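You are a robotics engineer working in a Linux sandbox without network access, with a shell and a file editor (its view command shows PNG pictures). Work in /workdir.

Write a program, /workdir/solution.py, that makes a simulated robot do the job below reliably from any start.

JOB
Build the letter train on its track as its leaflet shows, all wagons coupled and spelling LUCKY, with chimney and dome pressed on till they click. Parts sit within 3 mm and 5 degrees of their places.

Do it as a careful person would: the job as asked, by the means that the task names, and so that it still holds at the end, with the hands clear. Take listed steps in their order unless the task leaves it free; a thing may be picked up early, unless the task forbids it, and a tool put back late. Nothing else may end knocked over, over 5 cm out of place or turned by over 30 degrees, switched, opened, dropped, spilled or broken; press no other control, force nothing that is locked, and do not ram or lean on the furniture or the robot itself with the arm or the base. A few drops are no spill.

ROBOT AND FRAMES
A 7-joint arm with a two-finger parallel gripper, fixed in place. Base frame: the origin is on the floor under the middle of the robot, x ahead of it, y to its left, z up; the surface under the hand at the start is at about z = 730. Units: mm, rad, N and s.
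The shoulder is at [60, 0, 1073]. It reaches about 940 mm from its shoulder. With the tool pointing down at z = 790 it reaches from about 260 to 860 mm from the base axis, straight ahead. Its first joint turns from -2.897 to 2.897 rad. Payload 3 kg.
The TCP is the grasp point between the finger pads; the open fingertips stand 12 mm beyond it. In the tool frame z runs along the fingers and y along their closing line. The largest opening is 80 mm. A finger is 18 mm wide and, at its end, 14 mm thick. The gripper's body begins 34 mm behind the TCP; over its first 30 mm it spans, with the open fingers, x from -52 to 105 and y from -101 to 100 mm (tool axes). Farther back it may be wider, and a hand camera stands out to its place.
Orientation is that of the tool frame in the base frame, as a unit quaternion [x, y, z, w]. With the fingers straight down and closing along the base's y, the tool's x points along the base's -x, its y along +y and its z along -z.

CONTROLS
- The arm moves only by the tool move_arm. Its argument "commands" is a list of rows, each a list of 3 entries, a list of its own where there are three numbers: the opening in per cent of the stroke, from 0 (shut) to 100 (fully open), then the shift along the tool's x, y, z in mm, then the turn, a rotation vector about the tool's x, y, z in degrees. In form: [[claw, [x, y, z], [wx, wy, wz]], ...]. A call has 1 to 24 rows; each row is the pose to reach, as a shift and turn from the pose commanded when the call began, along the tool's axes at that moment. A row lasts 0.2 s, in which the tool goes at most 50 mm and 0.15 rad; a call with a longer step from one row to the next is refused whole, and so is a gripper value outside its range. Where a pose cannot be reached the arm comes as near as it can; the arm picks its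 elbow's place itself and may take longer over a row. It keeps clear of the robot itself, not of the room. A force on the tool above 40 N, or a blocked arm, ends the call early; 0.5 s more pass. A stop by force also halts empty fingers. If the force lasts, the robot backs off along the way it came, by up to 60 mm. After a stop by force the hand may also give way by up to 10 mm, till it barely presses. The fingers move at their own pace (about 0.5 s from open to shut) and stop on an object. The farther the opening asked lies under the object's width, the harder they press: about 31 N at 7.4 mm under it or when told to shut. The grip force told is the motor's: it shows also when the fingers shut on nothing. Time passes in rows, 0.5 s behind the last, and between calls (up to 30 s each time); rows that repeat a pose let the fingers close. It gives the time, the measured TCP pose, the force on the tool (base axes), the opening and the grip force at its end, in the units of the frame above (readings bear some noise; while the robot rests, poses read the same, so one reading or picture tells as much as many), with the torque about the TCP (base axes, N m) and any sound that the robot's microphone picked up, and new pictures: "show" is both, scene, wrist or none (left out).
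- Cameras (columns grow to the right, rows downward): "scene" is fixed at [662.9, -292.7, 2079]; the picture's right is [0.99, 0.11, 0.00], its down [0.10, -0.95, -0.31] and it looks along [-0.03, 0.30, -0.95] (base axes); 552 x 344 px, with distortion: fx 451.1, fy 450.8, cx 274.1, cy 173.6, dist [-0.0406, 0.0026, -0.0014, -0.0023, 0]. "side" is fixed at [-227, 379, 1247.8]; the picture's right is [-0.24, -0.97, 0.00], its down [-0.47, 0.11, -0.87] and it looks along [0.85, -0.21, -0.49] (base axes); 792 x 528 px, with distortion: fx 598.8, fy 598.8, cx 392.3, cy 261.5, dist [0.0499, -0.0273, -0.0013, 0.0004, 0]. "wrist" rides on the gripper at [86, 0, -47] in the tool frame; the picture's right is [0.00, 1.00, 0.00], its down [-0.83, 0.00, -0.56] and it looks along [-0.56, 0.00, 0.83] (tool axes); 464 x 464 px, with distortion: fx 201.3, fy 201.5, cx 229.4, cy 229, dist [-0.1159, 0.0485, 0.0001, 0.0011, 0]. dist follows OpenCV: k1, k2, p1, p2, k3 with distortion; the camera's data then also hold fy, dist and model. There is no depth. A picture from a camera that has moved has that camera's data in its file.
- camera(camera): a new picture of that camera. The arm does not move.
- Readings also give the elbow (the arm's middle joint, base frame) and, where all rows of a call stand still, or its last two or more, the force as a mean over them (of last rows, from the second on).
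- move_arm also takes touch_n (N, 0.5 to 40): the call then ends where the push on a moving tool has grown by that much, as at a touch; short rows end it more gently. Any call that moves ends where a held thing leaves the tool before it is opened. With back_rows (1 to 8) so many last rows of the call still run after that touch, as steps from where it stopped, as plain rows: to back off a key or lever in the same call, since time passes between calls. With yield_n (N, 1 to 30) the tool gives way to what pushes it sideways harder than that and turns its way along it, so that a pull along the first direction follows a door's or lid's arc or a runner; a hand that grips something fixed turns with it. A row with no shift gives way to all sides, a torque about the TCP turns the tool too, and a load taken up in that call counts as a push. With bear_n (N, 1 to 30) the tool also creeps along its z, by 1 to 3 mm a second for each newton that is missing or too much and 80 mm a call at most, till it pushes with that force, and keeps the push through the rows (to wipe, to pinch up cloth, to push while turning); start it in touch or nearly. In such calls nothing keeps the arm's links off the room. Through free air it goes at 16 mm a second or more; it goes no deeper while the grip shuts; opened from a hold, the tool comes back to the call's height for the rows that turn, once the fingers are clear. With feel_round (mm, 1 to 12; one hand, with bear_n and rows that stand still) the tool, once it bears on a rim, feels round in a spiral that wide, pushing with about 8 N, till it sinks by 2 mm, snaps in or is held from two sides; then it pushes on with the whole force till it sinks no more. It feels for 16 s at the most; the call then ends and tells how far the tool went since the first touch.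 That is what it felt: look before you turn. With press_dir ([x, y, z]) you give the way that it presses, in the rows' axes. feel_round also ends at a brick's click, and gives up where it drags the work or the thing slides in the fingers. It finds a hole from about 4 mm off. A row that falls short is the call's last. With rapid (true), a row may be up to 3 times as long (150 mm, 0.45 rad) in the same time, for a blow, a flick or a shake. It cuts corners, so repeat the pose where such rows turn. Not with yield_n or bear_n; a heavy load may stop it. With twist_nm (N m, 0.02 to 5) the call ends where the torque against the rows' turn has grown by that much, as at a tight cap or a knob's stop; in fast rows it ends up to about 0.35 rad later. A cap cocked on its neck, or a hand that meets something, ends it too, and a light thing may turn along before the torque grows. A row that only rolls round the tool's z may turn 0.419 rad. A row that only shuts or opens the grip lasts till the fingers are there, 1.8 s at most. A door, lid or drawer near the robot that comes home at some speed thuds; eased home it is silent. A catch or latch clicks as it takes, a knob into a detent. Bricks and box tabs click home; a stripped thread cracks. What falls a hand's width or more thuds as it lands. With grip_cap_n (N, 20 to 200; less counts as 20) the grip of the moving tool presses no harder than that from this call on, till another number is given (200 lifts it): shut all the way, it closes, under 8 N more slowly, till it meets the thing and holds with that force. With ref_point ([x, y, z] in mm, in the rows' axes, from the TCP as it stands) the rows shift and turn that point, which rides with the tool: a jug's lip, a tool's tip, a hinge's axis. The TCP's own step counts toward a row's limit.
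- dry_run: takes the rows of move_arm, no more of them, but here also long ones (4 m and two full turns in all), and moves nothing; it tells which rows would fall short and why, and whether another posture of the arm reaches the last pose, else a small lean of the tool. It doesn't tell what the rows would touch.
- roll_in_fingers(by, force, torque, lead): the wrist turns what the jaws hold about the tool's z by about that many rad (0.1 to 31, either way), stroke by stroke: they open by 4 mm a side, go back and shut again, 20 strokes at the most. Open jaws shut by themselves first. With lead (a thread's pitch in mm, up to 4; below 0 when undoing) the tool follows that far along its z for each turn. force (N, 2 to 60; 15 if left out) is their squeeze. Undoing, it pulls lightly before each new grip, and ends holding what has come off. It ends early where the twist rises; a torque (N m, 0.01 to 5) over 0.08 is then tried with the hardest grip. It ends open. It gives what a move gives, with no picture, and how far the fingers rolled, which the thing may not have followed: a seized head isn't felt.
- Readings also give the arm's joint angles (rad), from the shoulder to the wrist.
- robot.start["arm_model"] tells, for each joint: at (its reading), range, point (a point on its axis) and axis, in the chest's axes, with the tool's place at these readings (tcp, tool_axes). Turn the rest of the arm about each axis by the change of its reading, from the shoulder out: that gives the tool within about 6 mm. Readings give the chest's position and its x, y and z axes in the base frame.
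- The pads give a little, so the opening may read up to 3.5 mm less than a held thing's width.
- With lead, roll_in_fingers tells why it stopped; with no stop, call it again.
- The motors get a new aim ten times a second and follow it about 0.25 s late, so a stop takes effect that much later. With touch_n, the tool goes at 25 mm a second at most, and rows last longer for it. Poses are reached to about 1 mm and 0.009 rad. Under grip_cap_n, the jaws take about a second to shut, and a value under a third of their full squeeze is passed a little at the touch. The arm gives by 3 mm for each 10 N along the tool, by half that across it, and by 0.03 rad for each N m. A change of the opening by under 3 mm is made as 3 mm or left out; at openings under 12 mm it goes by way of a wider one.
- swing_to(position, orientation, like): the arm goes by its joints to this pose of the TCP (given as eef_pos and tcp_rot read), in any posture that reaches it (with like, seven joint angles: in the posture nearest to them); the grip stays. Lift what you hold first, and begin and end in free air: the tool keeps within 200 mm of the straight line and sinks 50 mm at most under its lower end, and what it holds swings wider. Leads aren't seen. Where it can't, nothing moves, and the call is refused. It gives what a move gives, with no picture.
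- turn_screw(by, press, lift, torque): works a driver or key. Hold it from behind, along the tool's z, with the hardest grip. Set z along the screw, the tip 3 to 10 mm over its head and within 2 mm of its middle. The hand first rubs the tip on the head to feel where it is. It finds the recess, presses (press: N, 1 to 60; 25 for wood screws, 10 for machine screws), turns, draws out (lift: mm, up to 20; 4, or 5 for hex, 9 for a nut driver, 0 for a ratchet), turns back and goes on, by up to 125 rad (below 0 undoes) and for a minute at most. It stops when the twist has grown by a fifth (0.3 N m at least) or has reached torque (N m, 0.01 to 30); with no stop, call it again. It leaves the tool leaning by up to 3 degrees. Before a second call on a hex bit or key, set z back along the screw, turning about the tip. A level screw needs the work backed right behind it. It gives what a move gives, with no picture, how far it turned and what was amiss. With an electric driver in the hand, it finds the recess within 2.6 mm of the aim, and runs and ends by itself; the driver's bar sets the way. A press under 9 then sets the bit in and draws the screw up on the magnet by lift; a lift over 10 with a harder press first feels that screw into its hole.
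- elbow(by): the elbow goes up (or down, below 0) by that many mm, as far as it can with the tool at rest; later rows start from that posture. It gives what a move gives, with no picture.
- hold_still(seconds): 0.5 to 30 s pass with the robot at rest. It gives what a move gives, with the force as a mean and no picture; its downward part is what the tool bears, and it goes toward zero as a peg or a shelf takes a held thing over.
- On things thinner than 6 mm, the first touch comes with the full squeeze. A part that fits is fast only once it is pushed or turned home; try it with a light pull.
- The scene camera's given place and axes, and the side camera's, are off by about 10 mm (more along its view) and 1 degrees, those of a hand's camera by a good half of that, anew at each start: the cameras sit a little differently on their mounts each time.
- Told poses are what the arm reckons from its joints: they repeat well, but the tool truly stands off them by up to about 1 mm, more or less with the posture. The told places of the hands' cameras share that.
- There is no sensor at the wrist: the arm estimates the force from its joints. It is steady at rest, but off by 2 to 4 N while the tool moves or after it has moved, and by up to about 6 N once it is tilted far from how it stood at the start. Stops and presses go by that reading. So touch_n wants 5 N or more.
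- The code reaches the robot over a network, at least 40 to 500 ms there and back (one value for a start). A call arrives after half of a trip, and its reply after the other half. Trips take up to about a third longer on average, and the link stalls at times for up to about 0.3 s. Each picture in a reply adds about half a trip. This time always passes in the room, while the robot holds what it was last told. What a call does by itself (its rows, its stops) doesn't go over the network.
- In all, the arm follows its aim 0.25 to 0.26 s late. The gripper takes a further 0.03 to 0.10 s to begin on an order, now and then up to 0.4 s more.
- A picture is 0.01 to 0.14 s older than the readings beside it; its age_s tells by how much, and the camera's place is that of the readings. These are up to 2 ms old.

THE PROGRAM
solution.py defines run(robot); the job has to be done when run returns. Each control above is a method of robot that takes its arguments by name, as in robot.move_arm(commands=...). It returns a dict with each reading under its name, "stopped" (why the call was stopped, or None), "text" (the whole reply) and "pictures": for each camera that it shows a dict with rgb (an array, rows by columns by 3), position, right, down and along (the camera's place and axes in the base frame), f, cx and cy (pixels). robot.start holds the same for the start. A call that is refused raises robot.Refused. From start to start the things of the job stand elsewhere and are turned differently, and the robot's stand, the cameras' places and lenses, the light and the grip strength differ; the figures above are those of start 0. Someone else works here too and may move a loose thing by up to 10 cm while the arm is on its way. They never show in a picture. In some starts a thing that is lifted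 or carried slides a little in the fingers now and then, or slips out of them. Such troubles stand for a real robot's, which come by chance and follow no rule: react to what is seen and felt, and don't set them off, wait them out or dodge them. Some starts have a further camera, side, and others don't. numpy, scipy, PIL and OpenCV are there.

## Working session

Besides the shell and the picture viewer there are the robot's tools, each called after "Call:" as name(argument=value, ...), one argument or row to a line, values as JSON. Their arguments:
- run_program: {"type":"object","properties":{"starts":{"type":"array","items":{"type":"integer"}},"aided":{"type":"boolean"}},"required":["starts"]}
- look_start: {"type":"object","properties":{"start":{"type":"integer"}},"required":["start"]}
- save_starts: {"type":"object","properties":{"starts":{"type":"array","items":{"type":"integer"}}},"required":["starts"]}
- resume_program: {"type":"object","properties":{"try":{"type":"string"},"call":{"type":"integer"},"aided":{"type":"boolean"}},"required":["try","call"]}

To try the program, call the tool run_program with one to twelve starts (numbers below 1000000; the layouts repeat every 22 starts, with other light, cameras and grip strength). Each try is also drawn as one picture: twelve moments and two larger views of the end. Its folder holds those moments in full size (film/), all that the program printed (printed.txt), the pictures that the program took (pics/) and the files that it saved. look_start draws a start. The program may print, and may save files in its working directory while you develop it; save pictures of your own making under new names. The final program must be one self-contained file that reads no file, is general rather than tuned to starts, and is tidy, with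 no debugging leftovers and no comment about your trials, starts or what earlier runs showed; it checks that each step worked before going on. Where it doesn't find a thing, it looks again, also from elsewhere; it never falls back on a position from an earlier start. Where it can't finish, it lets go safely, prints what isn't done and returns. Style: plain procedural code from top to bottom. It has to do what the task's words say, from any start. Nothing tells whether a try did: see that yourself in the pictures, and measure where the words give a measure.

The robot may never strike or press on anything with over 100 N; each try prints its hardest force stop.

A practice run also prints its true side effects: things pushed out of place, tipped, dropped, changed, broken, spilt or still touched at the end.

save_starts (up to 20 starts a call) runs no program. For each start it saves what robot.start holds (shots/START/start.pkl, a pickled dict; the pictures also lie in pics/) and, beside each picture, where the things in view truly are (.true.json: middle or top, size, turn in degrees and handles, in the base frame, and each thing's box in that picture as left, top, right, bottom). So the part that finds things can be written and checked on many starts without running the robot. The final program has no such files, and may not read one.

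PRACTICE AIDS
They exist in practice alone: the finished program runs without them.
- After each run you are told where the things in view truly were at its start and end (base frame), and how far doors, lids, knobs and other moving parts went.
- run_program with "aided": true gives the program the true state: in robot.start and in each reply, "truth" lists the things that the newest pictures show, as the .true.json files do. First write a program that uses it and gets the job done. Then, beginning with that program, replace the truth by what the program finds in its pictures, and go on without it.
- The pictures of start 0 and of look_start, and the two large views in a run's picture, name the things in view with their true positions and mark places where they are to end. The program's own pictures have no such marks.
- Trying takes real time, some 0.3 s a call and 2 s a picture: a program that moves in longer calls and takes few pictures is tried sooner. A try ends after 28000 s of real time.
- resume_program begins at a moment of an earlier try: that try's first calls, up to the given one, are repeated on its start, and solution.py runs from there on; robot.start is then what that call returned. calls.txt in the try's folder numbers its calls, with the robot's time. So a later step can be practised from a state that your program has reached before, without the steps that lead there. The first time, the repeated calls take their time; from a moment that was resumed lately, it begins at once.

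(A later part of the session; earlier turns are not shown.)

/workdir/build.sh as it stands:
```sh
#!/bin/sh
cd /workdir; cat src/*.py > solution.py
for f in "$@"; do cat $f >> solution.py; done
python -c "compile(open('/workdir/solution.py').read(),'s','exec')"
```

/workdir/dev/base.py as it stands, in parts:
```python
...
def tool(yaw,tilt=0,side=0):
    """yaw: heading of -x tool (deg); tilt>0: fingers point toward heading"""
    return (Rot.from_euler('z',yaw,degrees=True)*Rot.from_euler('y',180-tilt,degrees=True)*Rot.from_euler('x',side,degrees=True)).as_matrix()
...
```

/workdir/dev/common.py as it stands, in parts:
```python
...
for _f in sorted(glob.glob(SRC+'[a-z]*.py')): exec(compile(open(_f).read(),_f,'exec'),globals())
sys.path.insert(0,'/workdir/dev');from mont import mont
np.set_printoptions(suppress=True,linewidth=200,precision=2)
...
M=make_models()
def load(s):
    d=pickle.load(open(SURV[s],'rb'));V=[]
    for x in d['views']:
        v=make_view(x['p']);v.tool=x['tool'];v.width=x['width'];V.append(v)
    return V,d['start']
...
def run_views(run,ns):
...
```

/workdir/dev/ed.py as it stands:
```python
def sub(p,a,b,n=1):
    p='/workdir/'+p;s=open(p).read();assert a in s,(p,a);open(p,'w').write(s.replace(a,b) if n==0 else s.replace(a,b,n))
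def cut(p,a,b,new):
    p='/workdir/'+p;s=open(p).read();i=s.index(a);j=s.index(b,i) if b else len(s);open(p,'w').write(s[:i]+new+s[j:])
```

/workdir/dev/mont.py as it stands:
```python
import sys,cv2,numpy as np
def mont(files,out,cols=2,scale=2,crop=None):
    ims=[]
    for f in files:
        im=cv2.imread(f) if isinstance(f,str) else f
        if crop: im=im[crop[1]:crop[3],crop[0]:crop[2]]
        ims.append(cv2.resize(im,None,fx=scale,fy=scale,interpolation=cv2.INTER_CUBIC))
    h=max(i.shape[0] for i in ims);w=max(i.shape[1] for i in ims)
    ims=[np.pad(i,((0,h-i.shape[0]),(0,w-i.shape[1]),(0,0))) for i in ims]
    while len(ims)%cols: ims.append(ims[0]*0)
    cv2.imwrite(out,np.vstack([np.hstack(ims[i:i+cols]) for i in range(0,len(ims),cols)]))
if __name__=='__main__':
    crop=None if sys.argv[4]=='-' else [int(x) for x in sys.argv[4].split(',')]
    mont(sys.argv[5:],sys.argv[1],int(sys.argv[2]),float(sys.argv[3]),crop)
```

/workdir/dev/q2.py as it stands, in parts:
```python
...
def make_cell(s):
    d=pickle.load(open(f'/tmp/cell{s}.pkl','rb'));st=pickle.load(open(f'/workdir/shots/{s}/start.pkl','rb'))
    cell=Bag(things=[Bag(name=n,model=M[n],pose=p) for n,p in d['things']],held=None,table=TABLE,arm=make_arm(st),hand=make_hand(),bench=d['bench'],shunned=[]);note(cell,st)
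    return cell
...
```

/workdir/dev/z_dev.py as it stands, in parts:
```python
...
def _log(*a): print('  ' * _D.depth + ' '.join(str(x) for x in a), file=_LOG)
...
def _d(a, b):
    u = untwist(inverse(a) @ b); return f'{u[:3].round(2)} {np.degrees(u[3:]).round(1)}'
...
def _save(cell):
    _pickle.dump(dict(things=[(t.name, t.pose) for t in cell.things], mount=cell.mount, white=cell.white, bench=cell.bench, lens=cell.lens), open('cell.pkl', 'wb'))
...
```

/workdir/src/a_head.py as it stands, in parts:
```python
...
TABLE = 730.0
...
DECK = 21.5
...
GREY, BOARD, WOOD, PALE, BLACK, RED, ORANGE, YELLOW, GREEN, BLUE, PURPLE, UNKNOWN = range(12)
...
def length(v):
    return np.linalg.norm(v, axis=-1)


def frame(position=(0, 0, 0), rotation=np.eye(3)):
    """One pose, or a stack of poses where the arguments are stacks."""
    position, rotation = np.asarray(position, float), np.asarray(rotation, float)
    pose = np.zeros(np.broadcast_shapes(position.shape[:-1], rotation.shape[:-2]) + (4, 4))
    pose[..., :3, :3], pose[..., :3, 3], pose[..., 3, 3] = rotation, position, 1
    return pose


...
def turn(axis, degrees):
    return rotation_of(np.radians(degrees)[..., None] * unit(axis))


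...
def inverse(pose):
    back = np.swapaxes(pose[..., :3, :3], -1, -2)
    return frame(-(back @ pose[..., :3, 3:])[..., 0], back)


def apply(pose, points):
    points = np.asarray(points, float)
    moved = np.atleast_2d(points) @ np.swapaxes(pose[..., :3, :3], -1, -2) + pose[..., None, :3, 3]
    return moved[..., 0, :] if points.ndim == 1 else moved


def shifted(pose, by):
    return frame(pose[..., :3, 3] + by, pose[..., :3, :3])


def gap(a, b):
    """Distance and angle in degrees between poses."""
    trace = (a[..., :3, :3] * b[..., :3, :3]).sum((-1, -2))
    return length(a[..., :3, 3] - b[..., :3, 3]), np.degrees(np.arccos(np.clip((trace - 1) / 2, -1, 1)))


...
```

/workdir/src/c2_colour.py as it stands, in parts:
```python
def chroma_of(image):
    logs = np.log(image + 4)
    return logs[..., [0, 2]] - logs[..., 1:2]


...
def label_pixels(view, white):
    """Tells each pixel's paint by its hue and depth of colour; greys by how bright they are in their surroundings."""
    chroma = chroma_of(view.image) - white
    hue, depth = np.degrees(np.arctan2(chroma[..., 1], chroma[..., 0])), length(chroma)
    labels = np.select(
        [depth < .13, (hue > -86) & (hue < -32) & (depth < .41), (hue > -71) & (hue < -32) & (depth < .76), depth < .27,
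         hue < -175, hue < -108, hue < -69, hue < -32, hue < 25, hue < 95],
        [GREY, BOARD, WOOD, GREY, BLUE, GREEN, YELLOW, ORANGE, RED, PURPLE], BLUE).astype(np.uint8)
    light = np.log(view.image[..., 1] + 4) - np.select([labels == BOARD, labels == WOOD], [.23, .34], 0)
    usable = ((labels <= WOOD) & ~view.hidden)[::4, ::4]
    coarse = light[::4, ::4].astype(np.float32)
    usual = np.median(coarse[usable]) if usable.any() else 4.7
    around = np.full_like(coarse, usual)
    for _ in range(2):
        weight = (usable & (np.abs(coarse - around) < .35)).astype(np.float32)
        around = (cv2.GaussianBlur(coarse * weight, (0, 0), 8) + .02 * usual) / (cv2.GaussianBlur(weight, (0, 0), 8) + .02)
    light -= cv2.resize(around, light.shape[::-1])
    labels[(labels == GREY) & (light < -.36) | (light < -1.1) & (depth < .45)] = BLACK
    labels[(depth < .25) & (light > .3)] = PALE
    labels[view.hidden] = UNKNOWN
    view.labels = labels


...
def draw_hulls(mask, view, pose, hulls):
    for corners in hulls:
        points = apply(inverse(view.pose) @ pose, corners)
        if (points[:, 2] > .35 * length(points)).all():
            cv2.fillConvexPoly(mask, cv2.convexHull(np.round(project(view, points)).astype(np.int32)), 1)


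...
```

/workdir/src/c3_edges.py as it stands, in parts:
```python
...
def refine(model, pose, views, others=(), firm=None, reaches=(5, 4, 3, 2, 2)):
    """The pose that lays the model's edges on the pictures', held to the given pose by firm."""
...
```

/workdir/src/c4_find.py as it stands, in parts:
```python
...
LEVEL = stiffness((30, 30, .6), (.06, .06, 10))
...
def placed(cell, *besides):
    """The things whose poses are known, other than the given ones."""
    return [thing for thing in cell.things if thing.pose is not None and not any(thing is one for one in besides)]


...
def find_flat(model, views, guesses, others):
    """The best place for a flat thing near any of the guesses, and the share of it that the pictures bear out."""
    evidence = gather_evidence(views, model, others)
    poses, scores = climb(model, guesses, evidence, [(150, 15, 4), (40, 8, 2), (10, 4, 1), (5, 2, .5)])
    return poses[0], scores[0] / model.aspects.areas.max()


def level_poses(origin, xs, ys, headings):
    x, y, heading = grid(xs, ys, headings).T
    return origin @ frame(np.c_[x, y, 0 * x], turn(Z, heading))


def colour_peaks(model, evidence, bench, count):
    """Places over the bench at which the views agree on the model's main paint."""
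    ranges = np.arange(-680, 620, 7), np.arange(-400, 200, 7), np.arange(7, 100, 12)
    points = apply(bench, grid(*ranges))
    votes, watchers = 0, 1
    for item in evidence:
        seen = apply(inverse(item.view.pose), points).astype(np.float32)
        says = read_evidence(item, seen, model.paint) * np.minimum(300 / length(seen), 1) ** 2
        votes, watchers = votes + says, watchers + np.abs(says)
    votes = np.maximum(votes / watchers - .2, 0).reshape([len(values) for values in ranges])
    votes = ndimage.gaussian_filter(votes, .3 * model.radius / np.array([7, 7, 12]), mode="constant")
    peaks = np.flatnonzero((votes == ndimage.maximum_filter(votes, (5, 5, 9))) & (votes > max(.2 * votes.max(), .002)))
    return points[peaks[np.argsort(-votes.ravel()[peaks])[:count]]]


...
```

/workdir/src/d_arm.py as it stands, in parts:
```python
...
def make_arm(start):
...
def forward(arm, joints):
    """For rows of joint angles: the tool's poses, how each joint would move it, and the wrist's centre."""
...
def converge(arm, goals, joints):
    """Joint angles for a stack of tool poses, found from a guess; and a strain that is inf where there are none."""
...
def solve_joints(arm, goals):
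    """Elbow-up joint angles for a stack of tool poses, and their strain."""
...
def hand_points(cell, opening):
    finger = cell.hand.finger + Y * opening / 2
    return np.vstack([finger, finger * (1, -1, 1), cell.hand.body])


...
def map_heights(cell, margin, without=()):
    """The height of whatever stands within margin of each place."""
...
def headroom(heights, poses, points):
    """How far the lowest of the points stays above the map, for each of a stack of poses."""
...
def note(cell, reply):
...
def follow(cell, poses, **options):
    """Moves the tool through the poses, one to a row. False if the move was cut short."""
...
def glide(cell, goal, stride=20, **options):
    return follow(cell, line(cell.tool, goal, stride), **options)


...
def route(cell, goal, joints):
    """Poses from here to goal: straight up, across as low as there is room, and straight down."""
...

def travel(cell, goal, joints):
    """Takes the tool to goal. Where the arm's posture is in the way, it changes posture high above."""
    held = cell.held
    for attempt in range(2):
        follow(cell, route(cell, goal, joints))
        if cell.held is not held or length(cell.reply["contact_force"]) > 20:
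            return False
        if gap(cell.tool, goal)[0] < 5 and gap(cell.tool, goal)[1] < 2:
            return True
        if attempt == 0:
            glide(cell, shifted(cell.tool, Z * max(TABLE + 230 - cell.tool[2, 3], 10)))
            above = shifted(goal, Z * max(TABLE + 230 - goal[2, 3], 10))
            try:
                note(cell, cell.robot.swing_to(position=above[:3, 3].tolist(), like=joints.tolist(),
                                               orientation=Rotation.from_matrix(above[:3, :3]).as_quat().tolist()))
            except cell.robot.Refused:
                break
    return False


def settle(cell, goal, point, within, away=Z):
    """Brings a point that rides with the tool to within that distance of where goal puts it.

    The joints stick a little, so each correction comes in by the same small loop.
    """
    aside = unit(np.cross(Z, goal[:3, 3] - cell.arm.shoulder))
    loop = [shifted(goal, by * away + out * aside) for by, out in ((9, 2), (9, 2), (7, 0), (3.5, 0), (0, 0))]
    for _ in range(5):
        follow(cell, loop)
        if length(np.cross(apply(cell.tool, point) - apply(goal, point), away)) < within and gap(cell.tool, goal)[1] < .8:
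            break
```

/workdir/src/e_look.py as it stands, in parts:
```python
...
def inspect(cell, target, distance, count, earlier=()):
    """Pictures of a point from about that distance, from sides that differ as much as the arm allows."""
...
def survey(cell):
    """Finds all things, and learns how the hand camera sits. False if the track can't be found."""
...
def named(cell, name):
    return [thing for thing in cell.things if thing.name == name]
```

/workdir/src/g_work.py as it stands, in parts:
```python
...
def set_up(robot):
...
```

```bash
cd /workdir && cat > dev/d1.py <<'E'
from common import *
for r in ['014_start0','014_start4','014_start6','014_start9','014_start14','014_start15','015_start8','015_start11','015_start12','015_start16','015_start19']:
    cell,V=run_views(r,list(range(1,16)));st=dict(pickle.load(open(f'/workdir/runs/{r}/cell.pkl','rb'))['things'])
    out=r[4:]
    for name in ('dome','C','U'):
        C=[];Ls=[]
        for v in V:
            m=np.zeros((464,464),np.uint8);draw_hulls(m,v,st[name],M[name].hulls);ins=(cv2.erode(m,np.ones((3,3)))>0)&~v.hidden
            C.append(chroma_of(v.image[ins])-cell.white);Ls.append(v.labels[ins])
        C=np.vstack(C);Ls=np.concatenate(Ls);h=np.degrees(np.arctan2(C[:,1],C[:,0]));k=length(C)>.3
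        out+=f" | {name} hue {np.percentile(h[k],[10,50,90]).round()} d {np.percentile(length(C[k]),[10,50]).round(1)}"+(f" Y{(Ls==YELLOW).mean():.2f} O{(Ls==ORANGE).mean():.2f} W{(Ls==WOOD).mean():.2f}" if name=='dome' else '')
    print(out)
E
python dev/d1.py
```

```text
start0 | dome hue [-76. -74. -71.] d [0.6 0.8] Y0.92 O0.00 W0.07 | C hue [-85. -82. -80.] d [0.7 1. ] | U hue [-56. -52. -45.] d [0.7 0.9]
start4 | dome hue [-74. -73. -44.] d [0.6 0.8] Y0.74 O0.02 W0.15 | C hue [-88. -82. -79.] d [0.7 1. ] | U hue [-55. -51. -46.] d [0.7 0.9]
start6 | dome hue [-95. -77. -70.] d [0.6 0.8] Y0.90 O0.00 W0.08 | C hue [-100.  -82.  -80.] d [0.5 1. ] | U hue [-62. -52. -44.] d [0.6 0.9]
start9 | dome hue [-74. -73. -71.] d [0.6 0.8] Y0.88 O0.00 W0.12 | C hue [-85. -82. -80.] d [0.8 1. ] | U hue [-58. -52. -47.] d [0.7 0.9]
start14 | dome hue [-75. -74. -70.] d [0.6 0.8] Y0.89 O0.01 W0.10 | C hue [-84. -82. -80.] d [0.7 1. ] | U hue [-55. -51. -44.] d [0.7 0.9]
start15 | dome hue [-75. -74. -71.] d [0.7 0.8] Y0.92 O0.00 W0.08 | C hue [-85. -82. -80.] d [0.8 1. ] | U hue [-54. -51. -45.] d [0.7 1. ]
start8 | dome hue [-74. -72. -66.] d [0.5 0.8] Y0.65 O0.00 W0.18 | C hue [-84. -82. -80.] d [0.7 1. ] | U hue [-53. -51. -44.] d [0.7 0.9]
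start11 | dome hue [-75. -72. -67.] d [0.7 0.9] Y0.76 O0.04 W0.15 | C hue [-86. -81. -79.] d [0.6 1. ] | U hue [-55. -52. -46.] d [0.6 0.9]
start12 | dome hue [-75. -74. -70.] d [0.6 0.8] Y0.84 O0.00 W0.14 | C hue [-83. -82. -80.] d [0.8 1. ] | U hue [-54. -51. -45.] d [0.7 0.9]
start16 | dome hue [-75. -73. -61.] d [0.5 0.8] Y0.60 O0.01 W0.16 | C hue [-84. -82. -80.] d [0.7 1. ] | U hue [-55. -51. -45.] d [0.7 0.9]
start19 | dome hue [-75. -73. -69.] d [0.5 0.8] Y0.72 O0.00 W0.13 | C hue [-85. -83. -81.] d [0.7 0.9] | U hue [-54. -50. -44.] d [0.7 0.9]
```

```bash
cd /workdir && python - <<'E'
import sys;sys.path.insert(0,'/workdir/dev')
from ed import *
sub('src/c2_colour.py','''(hue > -71) & (hue < -32) & (depth < .76), depth < .27,
         hue < -175, hue < -108, hue < -69,''','''(hue > -71) & (hue < -32) & (depth < np.where(hue < -65, .55, .76)),
         depth < .27, hue < -175, hue < -108, hue < -65,''')
sub('dev/q2.py',"/tmp/cell{s}.pkl","/workdir/dev/cells/cell{s}.pkl")
E
mkdir -p dev/cells; cp /tmp/cell*.pkl dev/cells/; for s in 4 14 15; do cp runs/014_start$s/cell.pkl dev/cells/cell$s.pkl; done; for s in 8 11 12 19; do cp runs/015_start$s/cell.pkl dev/cells/cell$s.pkl; done
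cat > dev/d1.py <<'E'
from q2 import *
for s in range(22):
    st=pickle.load(open(f'/workdir/shots/{s}/start.pkl','rb'));arm=make_arm(st)
    if s!=17: cell=make_cell(s);T=cell.things[0].pose
    else: T=frame((312,742,730),turn(Z,180))
    sh=apply(inverse(T),arm.shoulder);d=lambda x:int(np.hypot(x-sh[0],sh[1]))
    o=''
    if s!=17:
        front=[(apply(inverse(T),apply(t.pose,t.model.skin.points)),t.name) for t in cell.things[1:] if t.pose is not None]
        g=sorted([(int((P[:,1]*np.sign(sh[1]))[np.abs(P[:,0])<280].min()-45),n) for P,n in front if (np.abs(P[:,0])<280).any() and (P[:,1]*np.sign(sh[1])).mean()>0])[:3]
        e=[(n,int(P[:,0].mean())) for P,n in front if (np.abs(P[:,1])<55).any() and np.abs(P[:,0]).min()>270]
        o=f'gap {g} axis {e}'
    print(s,'sh',sh[:2].round(),'buffer',d(-242),'chassis',d(-190),'w5',d(212),'stop',d(263),o)
E
python dev/d1.py
```

```text
0 sh [-243. -622.] buffer 622 chassis 624 w5 770 stop 802 gap [(24, 'engine board'), (46, 'roof'), (47, 'letter board')] axis [('C', 351), ('U', 429)]
1 sh [ -94. -736.] buffer 750 chassis 742 w5 796 stop 817 gap [(23, 'dome'), (29, 'engine board'), (46, 'letter board')] axis [('U', 346)]
2 sh [-122. -692.] buffer 702 chassis 695 w5 768 stop 791 gap [(55, 'engine board'), (56, 'letter board'), (68, 'roof')] axis [('U', 362)]
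3 sh [-280. -675.] buffer 675 chassis 680 w5 834 stop 865 gap [(35, 'engine board'), (41, 'letter board'), (58, 'roof')] axis [('wagon', 316), ('U', 384)]
4 sh [-217. -708.] buffer 708 chassis 708 w5 827 stop 855 gap [(19, 'engine board'), (30, 'letter board'), (47, 'boiler')] axis [('C', 380), ('U', 310)]
5 sh [-195. -736.] buffer 737 chassis 736 w5 841 stop 866 gap [(44, 'engine board'), (47, 'letter board'), (70, 'roof')] axis [('U', 347)]
6 sh [ -16. -760.] buffer 793 chassis 779 w5 793 stop 809 gap [(3, 'Y'), (49, 'engine board'), (70, 'letter board')] axis []
7 sh [-165. -719.] buffer 723 chassis 719 w5 812 stop 837 gap [(16, 'chimney'), (34, 'letter board'), (44, 'engine board')] axis [('C', 325)]
8 sh [414. 715.] buffer 970 chassis 935 w5 742 stop 730 gap [(40, 'K'), (62, 'engine board'), (80, 'letter board')] axis []
9 sh [-264. -625.] buffer 625 chassis 629 w5 785 stop 817 gap [(30, 'roof'), (32, 'engine board'), (34, 'letter board')] axis [('U', 344)]
10 sh [-175. -647.] buffer 649 chassis 646 w5 753 stop 781 gap [(-11, 'Y'), (40, 'letter board'), (61, 'engine board')] axis [('wagon', 369)]
11 sh [-202. -766.] buffer 766 chassis 765 w5 870 stop 895 gap [(16, 'engine board'), (32, 'letter board'), (44, 'cab')] axis [('wagon', 371)]
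12 sh [-122. -638.] buffer 649 chassis 641 w5 720 stop 745 gap [(-7, 'Y'), (34, 'roof'), (38, 'engine board')] axis [('C', 375)]
13 sh [-254. -729.] buffer 729 chassis 732 w5 865 stop 894 gap [(-11, 'Y'), (29, 'engine board'), (45, 'letter board')] axis [('C', 328), ('chimney', -337)]
14 sh [-120. -682.] buffer 692 chassis 685 w5 758 stop 782 gap [(26, 'engine board'), (37, 'letter board'), (50, 'roof')] axis [('C', 324), ('U', 463)]
15 sh [-101. -632.] buffer 647 chassis 638 w5 705 stop 729 gap [(21, 'letter board'), (59, 'L'), (62, 'Y')] axis [('C', 450)]
16 sh [ -31. -807.] buffer 834 chassis 822 w5 843 stop 859 gap [(-8, 'L'), (52, 'engine board'), (70, 'letter board')] axis [('L', 293)]
17 sh [252. 742.] buffer 891 chassis 863 w5 743 stop 742 
18 sh [ -92. -732.] buffer 747 chassis 738 w5 792 stop 813 gap [(-18, 'L'), (6, 'dome'), (29, 'roof')] axis [('C', 375), ('U', 447)]
19 sh [ -63. -590.] buffer 616 chassis 603 w5 650 stop 674 gap [(28, 'letter board'), (44, 'engine board'), (64, 'K')] axis [('C', 422)]
20 sh [-146. -640.] buffer 647 chassis 641 w5 733 stop 759 gap [(-15, 'Y'), (0, 'dome'), (38, 'letter board')] axis [('wagon', 345)]
21 sh [  -4. -700.] buffer 739 chassis 724 w5 732 stop 749 gap [(-14, 'K'), (39, 'letter board'), (56, 'engine board')] axis [('wagon', 486), ('U', 392)]
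```

```bash
cd /workdir && python - <<'E'
import sys;sys.path.insert(0,'/workdir/dev')
from ed import *
cut('src/d_arm.py','def travel','def settle','''def swing(cell, goal, joints):
    """Goes high up, and by the joints to above goal, so that the arm takes about that posture."""
    glide(cell, shifted(cell.tool, Z * max(TABLE + 260 - cell.tool[2, 3], 1)))
    above = shifted(goal, Z * max(TABLE + 260 - goal[2, 3], 1))
    (end,), (strain,) = converge(cell.arm, above[None], joints[None])
    if np.isfinite(strain):
        for way in np.linspace(cell.joints, end, 2 + int(np.abs(end - cell.joints)[:4].max() / .8))[1:]:
            pose = forward(cell.arm, way[None])[0][0]
            try:
                note(cell, cell.robot.swing_to(position=pose[:3, 3].tolist(), like=way.tolist(),
                                               orientation=Rotation.from_matrix(pose[:3, :3]).as_quat().tolist()))
            except cell.robot.Refused:
                return


def travel(cell, goal, joints):
    """Takes the tool to goal, by way of a swing where the arm's posture is in the way. True if it gets there."""
    held = cell.held
    for attempt in range(2):
        if attempt or cell.joints[1] < 0:
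            swing(cell, goal, joints)
        follow(cell, route(cell, goal, joints))
        if cell.held is not held or length(cell.reply["contact_force"]) > 20:
            return False
        if gap(cell.tool, goal)[0] < 5 and gap(cell.tool, goal)[1] < 2:
            return True
    return False


''')
sub('src/c4_find.py',"votes, watchers = 0, 1","votes, watchers = np.zeros(len(points)), 1")
E
cat > dev/x1.py <<'E'
def _run(robot):
    cell = set_up(robot)
    survey(cell); _save(cell)
    track = named(cell, 'track')[0]
    sh = apply(inverse(track.pose), cell.arm.shoulder); side = np.sign(sh[1])
    shift = np.array((0, side * 32, 0)) if abs(sh[1]) > 790 else np.array((np.sign(sh[0]) * 130, 0, 0))
    x0 = 0 if shift[1] else np.sign(sh[0]) * 60
    for lean, press in ((30, 13),):
        R = turn(X, -side * lean) @ turn(Y, 180) @ turn(Z, np.array((90, -90)))
        low = np.array([min((r @ np.array((s * 9, 0, 12)) for s in (-1, 1)), key=lambda p: p[2]) for r in R])
        local = frame(np.array((x0, side * 36, DECK)) - low, R)
        tools = track.pose @ local; q, s = solve_joints(cell.arm, tools); room = headroom(map_heights(cell, 4, [track]), tools, hand_points(cell, 80))
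        k = np.argmin(s + 9 * (room < 5)); tool = tools[k]; _log('drag', s, room, tool[:3, 2])
        travel(cell, shifted(tool, Z * 20), q[k]); idle = np.array(cell.reply['contact_force'])
        glide(cell, shifted(tool, -Z * press), 3); _log('F', cell.reply['contact_force'] - idle, cell.tool[:3, 3] - tool[:3, 3])
        world = track.pose[:3, :3] @ shift
        pts = [shifted(tool, -Z * press + world * a) for a in np.linspace(0, 1, 25)]
        cell.tool = pts[0]
        for part in (pts[1:9], pts[9:17], pts[17:]):
            follow(cell, part); _log('F', track.pose[:3, :3].T @ (cell.reply['contact_force'] - idle), cell.tool[:3, 3] - part[-1][:3, 3]); cell.tool = part[-1]
        glide(cell, shifted(tool, world + Z * 30), 5)
        before = track.pose; track.pose = shifted(before, world)
        views = [v for x in (-200, 200) for v in inspect(cell, apply(track.pose, (x, 0, 20)), 200, 2)]
        track.pose = find_flat(track.model, views, level_poses(before, np.arange(-200, 201, 20), np.arange(-60, 61, 20), (-6, 0, 6)), [])[0]
        track.pose = refine(track.model, track.pose, views, placed(cell, track), LEVEL, (8, 6, 4, 3, 2))
        _log('moved', _d(before, track.pose), 'for', shift)
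E
./build.sh dev/z_dev.py dev/x1.py
```

```text
(no output)
```

Call:
run_program(
  starts=[16,17],
)

```text
start 16: the program ran to its end; ended at 152 s after 55 calls; force stops 0; side effects: none; picture: runs/016_start16/film.png
truly, at the start (base frame, mm): display track middle [628.0, 575.0, 753.0], turned -42.0 degrees; engine chassis middle [272.0, 494.0, 752.0], turned -38.0 degrees; engine boiler middle [360.0, 623.0, 765.0], turned -45.0 degrees; engine cab middle [431.0, 552.0, 768.0], turned -45.0 degrees; cab roof middle [540.0, 430.0, 744.0], turned 148.0 degrees; train wagon middle [534.0, 299.0, 761.0], turned -157.0 degrees; red letter middle [802.0, 326.0, 738.0], turned -39.0 degrees; train wagon middle [611.0, 243.0, 761.0], turned 45.0 degrees; orange letter middle [867.0, 89.0, 761.0], turned -89.0 degrees; train wagon middle [664.0, 190.0, 761.0], turned 45.0 degrees; yellow letter middle [895.0, 202.0, 761.0], turned -56.0 degrees; train wagon middle [717.0, 137.0, 761.0], turned 45.0 degrees; green letter middle [629.0, 354.0, 768.0], turned -45.0 degrees; train wagon middle [742.0, 19.0, 752.0], turned -99.0 degrees; purple letter middle [679.0, 304.0, 768.0], turned -45.0 degrees; engine chimney middle [435.0, 428.0, 756.0], turned 81.0 degrees
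truly, at the end (base frame, mm): display track middle [627.0, 575.0, 753.0], turned -42.0 degrees; engine chassis middle [272.0, 494.0, 752.0], turned -38.0 degrees; engine boiler middle [360.0, 623.0, 765.0], turned -45.0 degrees; engine cab middle [431.0, 552.0, 768.0], turned -45.0 degrees; cab roof middle [540.0, 430.0, 744.0], turned 148.0 degrees; train wagon middle [534.0, 299.0, 761.0], turned -157.0 degrees; red letter middle [802.0, 326.0, 738.0], turned -39.0 degrees; train wagon middle [611.0, 243.0, 761.0], turned 45.0 degrees; orange letter middle [867.0, 89.0, 761.0], turned -89.0 degrees; train wagon middle [664.0, 190.0, 761.0], turned 45.0 degrees; yellow letter middle [895.0, 202.0, 761.0], turned -56.0 degrees; train wagon middle [717.0, 137.0, 761.0], turned 45.0 degrees; green letter middle [629.0, 354.0, 768.0], turned -45.0 degrees; train wagon middle [742.0, 19.0, 752.0], turned -99.0 degrees; purple letter middle [679.0, 304.0, 768.0], turned -45.0 degrees; engine chimney middle [435.0, 428.0, 756.0], turned 81.0 degrees

start 17: the program ran to its end; ended at 205 s after 255 calls; force stops 0; side effects: none; picture: runs/016_start17/film.png
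truly, at the start (base frame, mm): display track middle [312.0, 742.0, 753.0], turned 180.0 degrees; engine chassis middle [-5.0, 492.0, 761.0], turned 61.0 degrees; engine boiler middle [-93.0, 604.0, 765.0], turned 0.0 degrees; engine cab middle [8.0, 604.0, 768.0], turned 0.0 degrees; cab roof middle [98.0, 603.0, 749.0], turned 0.0 degrees; train wagon middle [250.0, 478.0, 761.0], turned -133.0 degrees; red letter middle [435.0, 595.0, 768.0], turned 0.0 degrees; train wagon middle [360.0, 504.0, 761.0], turned 90.0 degrees; orange letter middle [663.0, 472.0, 761.0], turned -76.0 degrees; train wagon middle [435.0, 504.0, 761.0], turned 90.0 degrees; yellow letter middle [665.0, 641.0, 761.0], turned -42.0 degrees; train wagon middle [510.0, 504.0, 761.0], turned 90.0 degrees; green letter middle [295.0, 595.0, 768.0], turned 0.0 degrees; train wagon middle [577.0, 537.0, 761.0], turned 80.0 degrees; purple letter middle [365.0, 595.0, 768.0], turned 0.0 degrees; engine chimney middle [124.0, 486.0, 756.0], turned -143.0 degrees
truly, at the end (base frame, mm): display track middle [312.0, 742.0, 753.0], turned 180.0 degrees; engine chassis middle [-5.0, 492.0, 761.0], turned 61.0 degrees; engine boiler middle [-93.0, 604.0, 765.0], turned 0.0 degrees; engine cab middle [8.0, 604.0, 768.0], turned 0.0 degrees; cab roof middle [98.0, 603.0, 749.0], turned 0.0 degrees; train wagon middle [250.0, 478.0, 761.0], turned -133.0 degrees; red letter middle [435.0, 595.0, 768.0], turned 0.0 degrees; train wagon middle [360.0, 504.0, 761.0], turned 90.0 degrees; orange letter middle [663.0, 472.0, 761.0], turned -76.0 degrees; train wagon middle [435.0, 504.0, 761.0], turned 90.0 degrees; yellow letter middle [665.0, 641.0, 761.0], turned -42.0 degrees; train wagon middle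 [510.0, 504.0, 761.0], turned 90.0 degrees; green letter middle [295.0, 595.0, 768.0], turned 0.0 degrees; train wagon middle [577.0, 537.0, 761.0], turned 80.0 degrees; purple letter middle [365.0, 595.0, 768.0], turned 0.0 degrees; engine chimney middle [124.0, 486.0, 756.0], turned -143.0 degrees
solution.py:455: RuntimeWarning: invalid value encountered in divide
  return total / len(evidence)
```

```bash
cd /workdir && grep -A14 "^drag" runs/016_start16/log.txt | cut -c1-200; head -8 runs/016_start17/log.txt | cut -c1-250; head -12 runs/016_start17/calls.txt | cut -c1-200; python - <<'E'
import pickle,numpy as np
st=pickle.load(open('/workdir/shots/17/start.pkl','rb'));print(st['eef_pos'],st['joint angles'],st['arm_model']['range'],st['chest position'],st['chest axes'])
E
```

```text
drag [0.62 0.51] [ 21.51 -18.45] [ 0.34  0.37 -0.87]
#43 t126 move_arm z766.7 F[-3.5 -2.8 20.9] w79.8  
F [-3.6 -3.  21.2] [-0.    0.58  0.29]
#44 t128 move_arm z766.9 F[ 4.1  5.2 17.6] w80.0  
F [-0.42  6.41 17.89] [ 2.99  3.76 13.51]
#45 t131 move_arm z760.6 F[-0.3  1.1  9.2] w79.8  
F [-0.9   0.41  9.5 ] [0.58 1.13 7.22]
F [ 0.73  0.53 -1.4 ] [ 0.27  0.31 -0.26]
moved [ 0.   -0.6   0.18] [ 0. -0. -0.] for [  0. -32.   0.]
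END t152 real 154 cpu 51
  travel True [1.  0.2] q [ 2.03  0.38 -0.    2.   -0.05  0.75  1.28] now [ 0.05 -1.38  1.59  1.9   1.38  1.46  0.52]
  #6 t14 swing_to z1295.2 F[ 0.5  0.9 -4.1] w80.1  
  #8 t15 move_arm z1295.2 F[ 0.3  0.8 -4.1] w80.1  out of reach, approached as far as the arm can: row 1 (row 1: the arm would meet the robot's body; short by 41.0 mm and 0.122 rad)
  #11 t17 move_arm z1296.1 F[ 0.   0.8 -4.3] w80.1  out of reach, approached as far as the arm can: row 1 (row 1: the arm would meet the robot's body; short by 41.0 mm and 0.122 rad)
  travel False [426.9  78.9] q [ 1.79  0.35  0.    2.04  0.05  0.73 -1.13] now [ 0.63 -0.79  0.98  1.9   0.86  1.34 -0.01]
  #14 t19 move_arm z1297.2 F[ 0.2  0.8 -4.3] w80.1  out of reach, approached as far as the arm can: row 1 (row 1: the arm would meet the robot's body; short by 34.0 mm and 0.122 rad)
  #17 t21 move_arm z1301.0 F[ 2.2  1.  -4.4] w80.1  out of reach, approached as far as the arm can: row 1 (row 1: the arm would meet the robot's body; short by 32.0 mm and 0.122 rad)
  travel False [437.3  92.5] q [ 1.78  0.41  0.    1.96  0.05  0.77 -1.4 ] now [ 0.61 -0.8   0.98  1.88  0.87  1.36 -0.03]
1 6.5 s move_arm
2 10.5 s move_arm
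3 10.6 s camera
4 12.3 s move_arm
5 14.1 s swing_to
6 15.1 s move_arm
7 16.0 s move_arm
8 17.0 s move_arm
9 17.9 s move_arm
10 18.9 s move_arm
11 19.7 s move_arm
12 20.7 s move_arm
[-140.6, 358.4, 1084.5] [0.965, -0.787, 0.948, 2.433, 0.641, 1.3, 1.546] [[-2.86234, 2.86234], [-1.72788, 1.72788], [-2.86234, 2.86234], [0.10472, 3.03687], [-2.86234, 2.86234], [-0.57596, 3.12414], [-3.64774, 2.07694]] [-0.0, -0.0, 1073.1] [[1.0, -0.0002, 0.0], [0.0002, 1.0, 0.0], [0.0, 0.0, 1.0]]
```

```bash
cd /workdir && python - <<'E'
import pickle,numpy as np
for s in range(22):
    st=pickle.load(open(f'/workdir/shots/{s}/start.pkl','rb'));print(s,np.round(st['eef_pos']),np.round(st['joint angles'],1),end=' | ' if s%2==0 else '\n')
E
cat > dev/x1.py <<'E'
def _run(robot):
    cell = set_up(robot)
    def go(q, tag):
        pose = forward(cell.arm, np.array(q)[None])[0][0]
        try:
            note(cell, robot.swing_to(position=pose[:3, 3].tolist(), like=list(q), orientation=Rotation.from_matrix(pose[:3, :3]).as_quat().tolist())); _log(tag, 'ok', cell.joints, cell.tool[:3, 3]); return True
        except robot.Refused as e: _log(tag, 'refused', pose[:3, 3], str(e)[:300])
    q0 = cell.joints.copy(); q1 = np.array([2.03, .38, 0, 2., -.05, .75, 1.28])
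    go((q0 + q1) / 2, 'mid')
    note(cell, robot.elbow(by=100)); _log(cell.joints, cell.reply['elbow'], cell.reply['text'][-200:])
    note(cell, robot.elbow(by=100)); _log(cell.joints, cell.reply['elbow'])
    go(q1, 'end')
    q0 = cell.joints.copy()
    for a in np.linspace(0, 1, 6)[1:]: go(q0 + a * (q1 - q0), a)
E
./build.sh dev/z_dev.py dev/x1.py
```

```text
0 [ 478.   27. 1010.] [ 0.  -0.3  0.   2.6  0.   0.9  0.1] | 1 [ 102.  386. 1068.] [ 1.3 -0.5  0.1  2.6  0.1  1.1  1.4]
2 [ 400.    6. 1076.] [ 0.  -0.7 -0.   2.7 -0.   1.1  0. ] | 3 [ 392.  287. 1054.] [ 0.7 -0.3  0.   2.4  0.   1.   0.7]
4 [ 348.  439. 1037.] [ 1.  -0.   0.   2.2  0.   1.   1. ] | 5 [449. 156. 989.] [ 0.4 -0.3  0.   2.6  0.   0.8  0.4]
6 [ 442.  275. 1006.] [ 0.6 -0.1  0.   2.4  0.   0.9  0.6] | 7 [-119.  470. 1062.] [ 1.4 -0.1  0.5  2.2  0.1  1.   1.9]
8 [ 237.  405. 1022.] [ 1.1 -0.3  0.   2.5  0.   0.9  1.2] | 9 [ 283.  404. 1031.] [ 1.1 -0.2  0.   2.4  0.   0.9  1.1]
10 [414. 376. 993.] [0.8 0.  0.  2.3 0.  0.9 0.8] | 11 [506. -29. 990.] [ 0.  -0.2 -0.1  2.5 -0.   0.8 -0.1]
12 [ 401.  355. 1033.] [ 0.8 -0.1  0.   2.3  0.   0.9  0.8] | 13 [245. 389. 992.] [ 1.1 -0.2  0.   2.6  0.   0.8  1.1]
14 [ 465. -138.  984.] [ 0.3 -0.3 -0.7  2.6 -0.2  0.8 -0.1] | 15 [ 236.  459. 1060.] [ 1.2 -0.2  0.   2.3  0.   1.   1.2]
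16 [ 431.  224. 1080.] [ 0.5 -0.4  0.   2.4  0.   1.1  0.5] | 17 [-141.  358. 1084.] [ 1.  -0.8  0.9  2.4  0.6  1.3  1.5]
18 [ 433.  310. 1025.] [ 0.7 -0.1  0.   2.3  0.   0.9  0.7] | 19 [526.  17. 977.] [ 0.  -0.1  0.   2.5  0.   0.8  0. ]
20 [ 469.  -38. 1034.] [-0.1 -0.4 -0.   2.6 -0.   0.9 -0.1] | 21 [ 154.  377. 1000.] [ 1.3 -0.4  0.   2.7  0.   0.9  1.3]
```

Call:
run_program(
  starts=[17],
)

```text
start 17: the program ran to its end; ended at 5 s after 9 calls; force stops 0; side effects: none; picture: runs/017_start17/film.png
truly, at the start (base frame, mm): display track middle [312.0, 742.0, 753.0], turned 180.0 degrees; engine chassis middle [-5.0, 492.0, 761.0], turned 61.0 degrees; engine boiler middle [-93.0, 604.0, 765.0], turned 0.0 degrees; engine cab middle [8.0, 604.0, 768.0], turned 0.0 degrees; cab roof middle [98.0, 603.0, 749.0], turned 0.0 degrees; train wagon middle [250.0, 478.0, 761.0], turned -133.0 degrees; red letter middle [435.0, 595.0, 768.0], turned 0.0 degrees; train wagon middle [360.0, 504.0, 761.0], turned 90.0 degrees; orange letter middle [663.0, 472.0, 761.0], turned -76.0 degrees; train wagon middle [435.0, 504.0, 761.0], turned 90.0 degrees; yellow letter middle [665.0, 641.0, 761.0], turned -42.0 degrees; train wagon middle [510.0, 504.0, 761.0], turned 90.0 degrees; green letter middle [295.0, 595.0, 768.0], turned 0.0 degrees; train wagon middle [577.0, 537.0, 761.0], turned 80.0 degrees; purple letter middle [365.0, 595.0, 768.0], turned 0.0 degrees; engine chimney middle [124.0, 486.0, 756.0], turned -143.0 degrees
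truly, at the end (base frame, mm): display track middle [312.0, 742.0, 753.0], turned 180.0 degrees; engine chassis middle [-5.0, 492.0, 761.0], turned 61.0 degrees; engine boiler middle [-93.0, 604.0, 765.0], turned 0.0 degrees; engine cab middle [8.0, 604.0, 768.0], turned 0.0 degrees; cab roof middle [98.0, 603.0, 749.0], turned 0.0 degrees; train wagon middle [250.0, 478.0, 761.0], turned -133.0 degrees; red letter middle [435.0, 595.0, 768.0], turned 0.0 degrees; train wagon middle [360.0, 504.0, 761.0], turned 90.0 degrees; orange letter middle [663.0, 472.0, 761.0], turned -76.0 degrees; train wagon middle [435.0, 504.0, 761.0], turned 90.0 degrees; yellow letter middle [665.0, 641.0, 761.0], turned -42.0 degrees; train wagon middle [510.0, 504.0, 761.0], turned 90.0 degrees; green letter middle [295.0, 595.0, 768.0], turned 0.0 degrees; train wagon middle [577.0, 537.0, 761.0], turned 80.0 degrees; purple letter middle [365.0, 595.0, 768.0], turned 0.0 degrees; engine chimney middle [124.0, 486.0, 756.0], turned -143.0 degrees
```

```bash
cd /workdir && cut -c1-330 runs/017_start17/log.txt
```

```text
mid refused [-173.52  456.97 1102.9 ] it found no way there; nothing moved
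#2 t3 elbow z1084.5 F[-1.2  1.1 -1.4] w80.1  out of reach, approached as far as the arm can: row 1
[ 1.06 -0.71  0.89  2.44  0.56  1.25  1.61] [-78.0, -114.0, 1345.9]  1.611]
elbow: [-78.0, -114.0, 1345.9]
out of reach, approached as far as the arm can: row 1
chest position: [-0.0, -0.0, 1073.1]
chest axes: [[1.0, 0.0, 0.0001], [0.0, 1.0, 0.0], [-0.0001, 0.0, 1.0]]
#3 t4 elbow z1084.5 F[-1.1  1.1 -1.4] w80.1  out of reach, approached as far as the arm can: row 1
[ 1.05 -0.71  0.89  2.44  0.56  1.25  1.61] [-78.0, -114.0, 1345.9]
end refused [-206.37  547.58  908.96] it found no way there; nothing moved
0.2 refused [-158.83  392.28 1110.01] it found no way there; nothing moved
0.4 refused [-170.51  435.74 1103.3 ] it found no way there; nothing moved
0.6000000000000001 refused [-182.22  481.58 1062.28] it found no way there; nothing moved
0.8 refused [-195.15  520.56  993.22] it found no way there; nothing moved
1.0 refused [-206.37  547.58  908.96] it found no way there; nothing moved
END t4 real 7 cpu 2
```

```bash
cd /workdir && cat > dev/x1.py <<'E'
def _run(robot):
    cell = set_up(robot)
    def go(q, tag, like=True):
        pose = forward(cell.arm, np.array(q)[None])[0][0]
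        try:
            note(cell, robot.swing_to(position=pose[:3, 3].tolist(), orientation=Rotation.from_matrix(pose[:3, :3]).as_quat().tolist(), **(dict(like=list(q)) if like else {}))); _log(tag, 'ok', cell.joints, cell.tool[:3, 3]); return True
        except robot.Refused as e: _log(tag, 'refused', pose[:3, 3], str(e)[:300])
    def about(a):
        R = frame(cell.arm.shoulder) @ frame(rotation=turn(Z, a)) @ frame(-cell.arm.shoulder); follow(cell, [R @ cell.tool @ np.eye(4)][:0] + list(frame(cell.arm.shoulder) @ frame(rotation=turn(Z, np.linspace(0, a, 6)[1:])) @ frame(-cell.arm.shoulder) @ cell.tool)); _log('about', a, cell.joints, cell.reply['elbow'])
    about(-15); about(-15); about(-15); about(-15)
    go([1.0, .2, 0, 1.9, 0, 1.0, 1.0], 'nominal')
    for q1 in (1.3, 1.5, 1.7, 1.9, 2.1): go([q1, .2, 0, 1.9, 0, 1.0, 1.0], q1)
    go([1.0, .2, 0, 1.9, 0, 1.0, 1.0], 'nominal')
    for k in range(5): about(15)
    note(cell, robot.elbow(by=100)); _log(cell.joints, cell.reply['elbow'])
E
./build.sh dev/z_dev.py dev/x1.py; python dev/mont.py /tmp/v.png 1 1.5 - shots/17/pics/*scene.png
```

```text
(no output)
```

Call:
run_program(
  starts=[17],
)

```text
start 17: the program ran to its end; ended at 17 s after 17 calls; force stops 0; side effects: none; picture: runs/018_start17/film.png
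truly, at the start (base frame, mm): display track middle [312.0, 742.0, 753.0], turned 180.0 degrees; engine chassis middle [-5.0, 492.0, 761.0], turned 61.0 degrees; engine boiler middle [-93.0, 604.0, 765.0], turned 0.0 degrees; engine cab middle [8.0, 604.0, 768.0], turned 0.0 degrees; cab roof middle [98.0, 603.0, 749.0], turned 0.0 degrees; train wagon middle [250.0, 478.0, 761.0], turned -133.0 degrees; red letter middle [435.0, 595.0, 768.0], turned 0.0 degrees; train wagon middle [360.0, 504.0, 761.0], turned 90.0 degrees; orange letter middle [663.0, 472.0, 761.0], turned -76.0 degrees; train wagon middle [435.0, 504.0, 761.0], turned 90.0 degrees; yellow letter middle [665.0, 641.0, 761.0], turned -42.0 degrees; train wagon middle [510.0, 504.0, 761.0], turned 90.0 degrees; green letter middle [295.0, 595.0, 768.0], turned 0.0 degrees; train wagon middle [577.0, 537.0, 761.0], turned 80.0 degrees; purple letter middle [365.0, 595.0, 768.0], turned 0.0 degrees; engine chimney middle [124.0, 486.0, 756.0], turned -143.0 degrees
truly, at the end (base frame, mm): display track middle [312.0, 742.0, 753.0], turned 180.0 degrees; engine chassis middle [-5.0, 492.0, 761.0], turned 61.0 degrees; engine boiler middle [-93.0, 604.0, 765.0], turned 0.0 degrees; engine cab middle [8.0, 604.0, 768.0], turned 0.0 degrees; cab roof middle [98.0, 603.0, 749.0], turned 0.0 degrees; train wagon middle [250.0, 478.0, 761.0], turned -133.0 degrees; red letter middle [435.0, 595.0, 768.0], turned 0.0 degrees; train wagon middle [360.0, 504.0, 761.0], turned 90.0 degrees; orange letter middle [663.0, 472.0, 761.0], turned -76.0 degrees; train wagon middle [435.0, 504.0, 761.0], turned 90.0 degrees; yellow letter middle [665.0, 641.0, 761.0], turned -42.0 degrees; train wagon middle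 [510.0, 504.0, 761.0], turned 90.0 degrees; green letter middle [295.0, 595.0, 768.0], turned 0.0 degrees; train wagon middle [577.0, 537.0, 761.0], turned 80.0 degrees; purple letter middle [365.0, 595.0, 768.0], turned 0.0 degrees; engine chimney middle [124.0, 486.0, 756.0], turned -143.0 degrees
```

```bash
cd /workdir && cut -c1-230 runs/018_start17/log.txt | grep -v "swing_to z"
```

```text
#1 t4 move_arm z1084.2 F[ 0.3 -0.2  0.8] w80.1  out of reach, approached as far as the arm can: row 4 (row 4: the arm would meet the robot's body; short by 11.0 mm and 0.035 rad)
about -15 [ 0.36 -1.36  1.05  2.37  1.05  1.76  1.21] [-246.1, -39.1, 1180.0]
#2 t5 move_arm z1084.3 F[-0.1  0.2  0.5] w80.1  out of reach, approached as far as the arm can: row 1 (row 1: the arm would meet the robot's body; short by 21.0 mm and 0.052 rad)
about -15 [ 0.36 -1.36  1.05  2.37  1.05  1.76  1.21] [-245.9, -40.0, 1180.1]
#3 t6 move_arm z1084.3 F[0.  0.2 0.4] w80.1  out of reach, approached as far as the arm can: row 1 (row 1: the arm would meet the robot's body; short by 21.0 mm and 0.052 rad)
about -15 [ 0.36 -1.36  1.05  2.37  1.05  1.76  1.21] [-245.9, -40.0, 1180.1]
#4 t6 move_arm z1084.3 F[-0.1  0.2  0.4] w80.1  out of reach, approached as far as the arm can: row 1 (row 1: the arm would meet the robot's body; short by 21.0 mm and 0.052 rad)
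about -15 [ 0.36 -1.36  1.05  2.37  1.05  1.76  1.21] [-245.9, -40.0, 1180.1]
nominal refused [ 391.43  515.95 1040.48] it found no way there; nothing moved
1.3 refused [ 224.15  590.84 1040.48] it found no way there; nothing moved
1.5 refused [ 103.49  611.68 1040.48] it found no way there; nothing moved
1.7 refused [ -18.9   608.13 1040.48] it found no way there; nothing moved
1.9 refused [-138.14  580.33 1040.48] it found no way there; nothing moved
2.1 refused [-249.49  529.4  1040.48] it found no way there; nothing moved
nominal refused [ 391.43  515.95 1040.48] it found no way there; nothing moved
about 15 [ 0.59 -1.41  1.05  2.36  1.07  1.81  1.19] [-233.1, -112.2, 1163.7]
about 15 [ 0.82 -1.47  1.04  2.36  1.1   1.85  1.17] [-203.1, -179.0, 1147.0]
about 15 [ 1.1  -1.44  1.04  2.36  1.08  1.83  1.18] [-142.1, -243.0, 1156.0]
about 15 [ 1.37 -1.43  1.05  2.36  1.08  1.82  1.18] [-71.0, -286.0, 1158.9]
about 15 [ 1.64 -1.43  1.05  2.36  1.08  1.82  1.18] [9.0, -310.9, 1159.1]
#17 t17 elbow z1084.3 F[-1.2  0.  -2.1] w80.1  
[ 1.83 -1.11  1.05  2.4   0.89  1.54  1.33] [59.1, -273.9, 1251.2]
END t17 real 15 cpu 2
```

View /tmp/v.png

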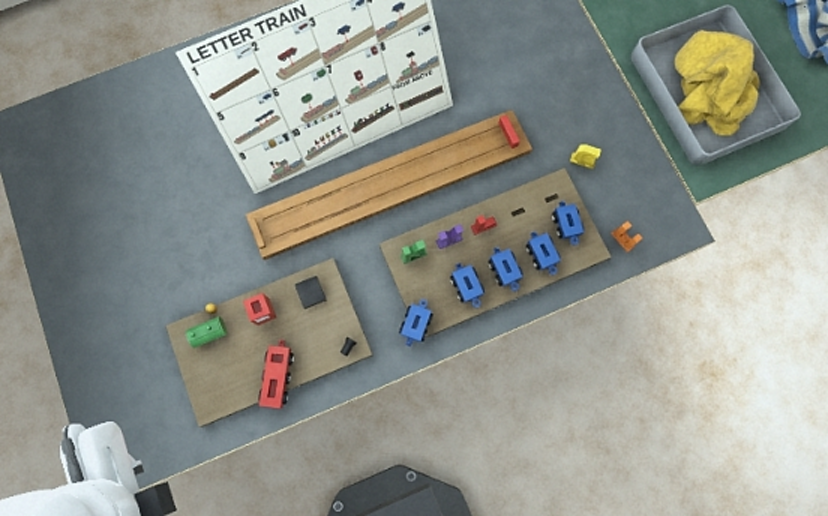

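```bash
cd /workdir && python - <<'E'
import pickle,numpy as np
for s in range(22):
    st=pickle.load(open(f'/workdir/shots/{s}/start.pkl','rb'));print(s,{k:np.round(v['position']).astype(int).tolist() for k,v in st['pictures'].items() if k!='wrist'},end=' | ' if s%2==0 else '\n')
print(list(st.keys()))
E
ls runs/018_start17/film | head -20
```

```text
0 {'scene': [663, -293, 2079], 'side': [-227, 379, 1248]} | 1 {'scene': [506, -5, 1794], 'side': [-632, 644, 1204]}
2 {'scene': [358, 142, 1829], 'side': [622, -702, 1083]} | 3 {'scene': [32, 290, 1753], 'side': [-534, 246, 1104]}
4 {'scene': [366, 530, 1799], 'side': [1118, 447, 1230]} | 5 {'scene': [283, 302, 1786], 'side': [898, -121, 1106]}
6 {'scene': [660, 448, 1812], 'side': [708, -567, 1067]} | 7 {'scene': [376, 315, 1774], 'side': [-890, 208, 1121]}
8 {'scene': [597, 420, 1758], 'side': [-470, 221, 1182]} | 9 {'scene': [612, -239, 1781], 'side': [602, -1165, 1121]}
10 {'scene': [422, -178, 2139], 'side': [571, -716, 1183]} | 11 {'scene': [388, 77, 1730], 'side': [-90, 713, 1053]}
12 {'scene': [492, -167, 1756], 'side': [431, -653, 1274]} | 13 {'scene': [463, 94, 1788], 'side': [-127, 592, 1139]}
14 {'scene': [195, 182, 1733], 'side': [743, -602, 1236]} | 15 {'scene': [567, -58, 1780], 'side': [-257, 632, 1064]}
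16 {'scene': [324, 364, 1819], 'side': [1093, -413, 1139]} | 17 {'scene': [184, 343, 1813], 'side': [-546, 196, 1142]}
18 {'scene': [351, 291, 1839], 'side': [-233, 791, 1148]} | 19 {'scene': [579, 503, 2120], 'side': [-602, 723, 1401]}
20 {'scene': [513, 343, 1804], 'side': [-394, 369, 1130]} | 21 {'scene': [295, 12, 1797], 'side': [653, -610, 1217]}
['stopped', 'text', 't', 'eef_pos', 'tcp_rot', 'contact_force', 'ft_torque', 'width', 'finger_force', 'joint angles', 'elbow', 'chest position', 'chest axes', 'pictures', 'arm_model']
00_0s.png
01_0s.png
02_6s.png
03_6s.png
04_6s.png
05_11s.png
06_11s.png
07_17s.png
08_17s.png
09_17s.png
10_17s.png
11_17s.png
```

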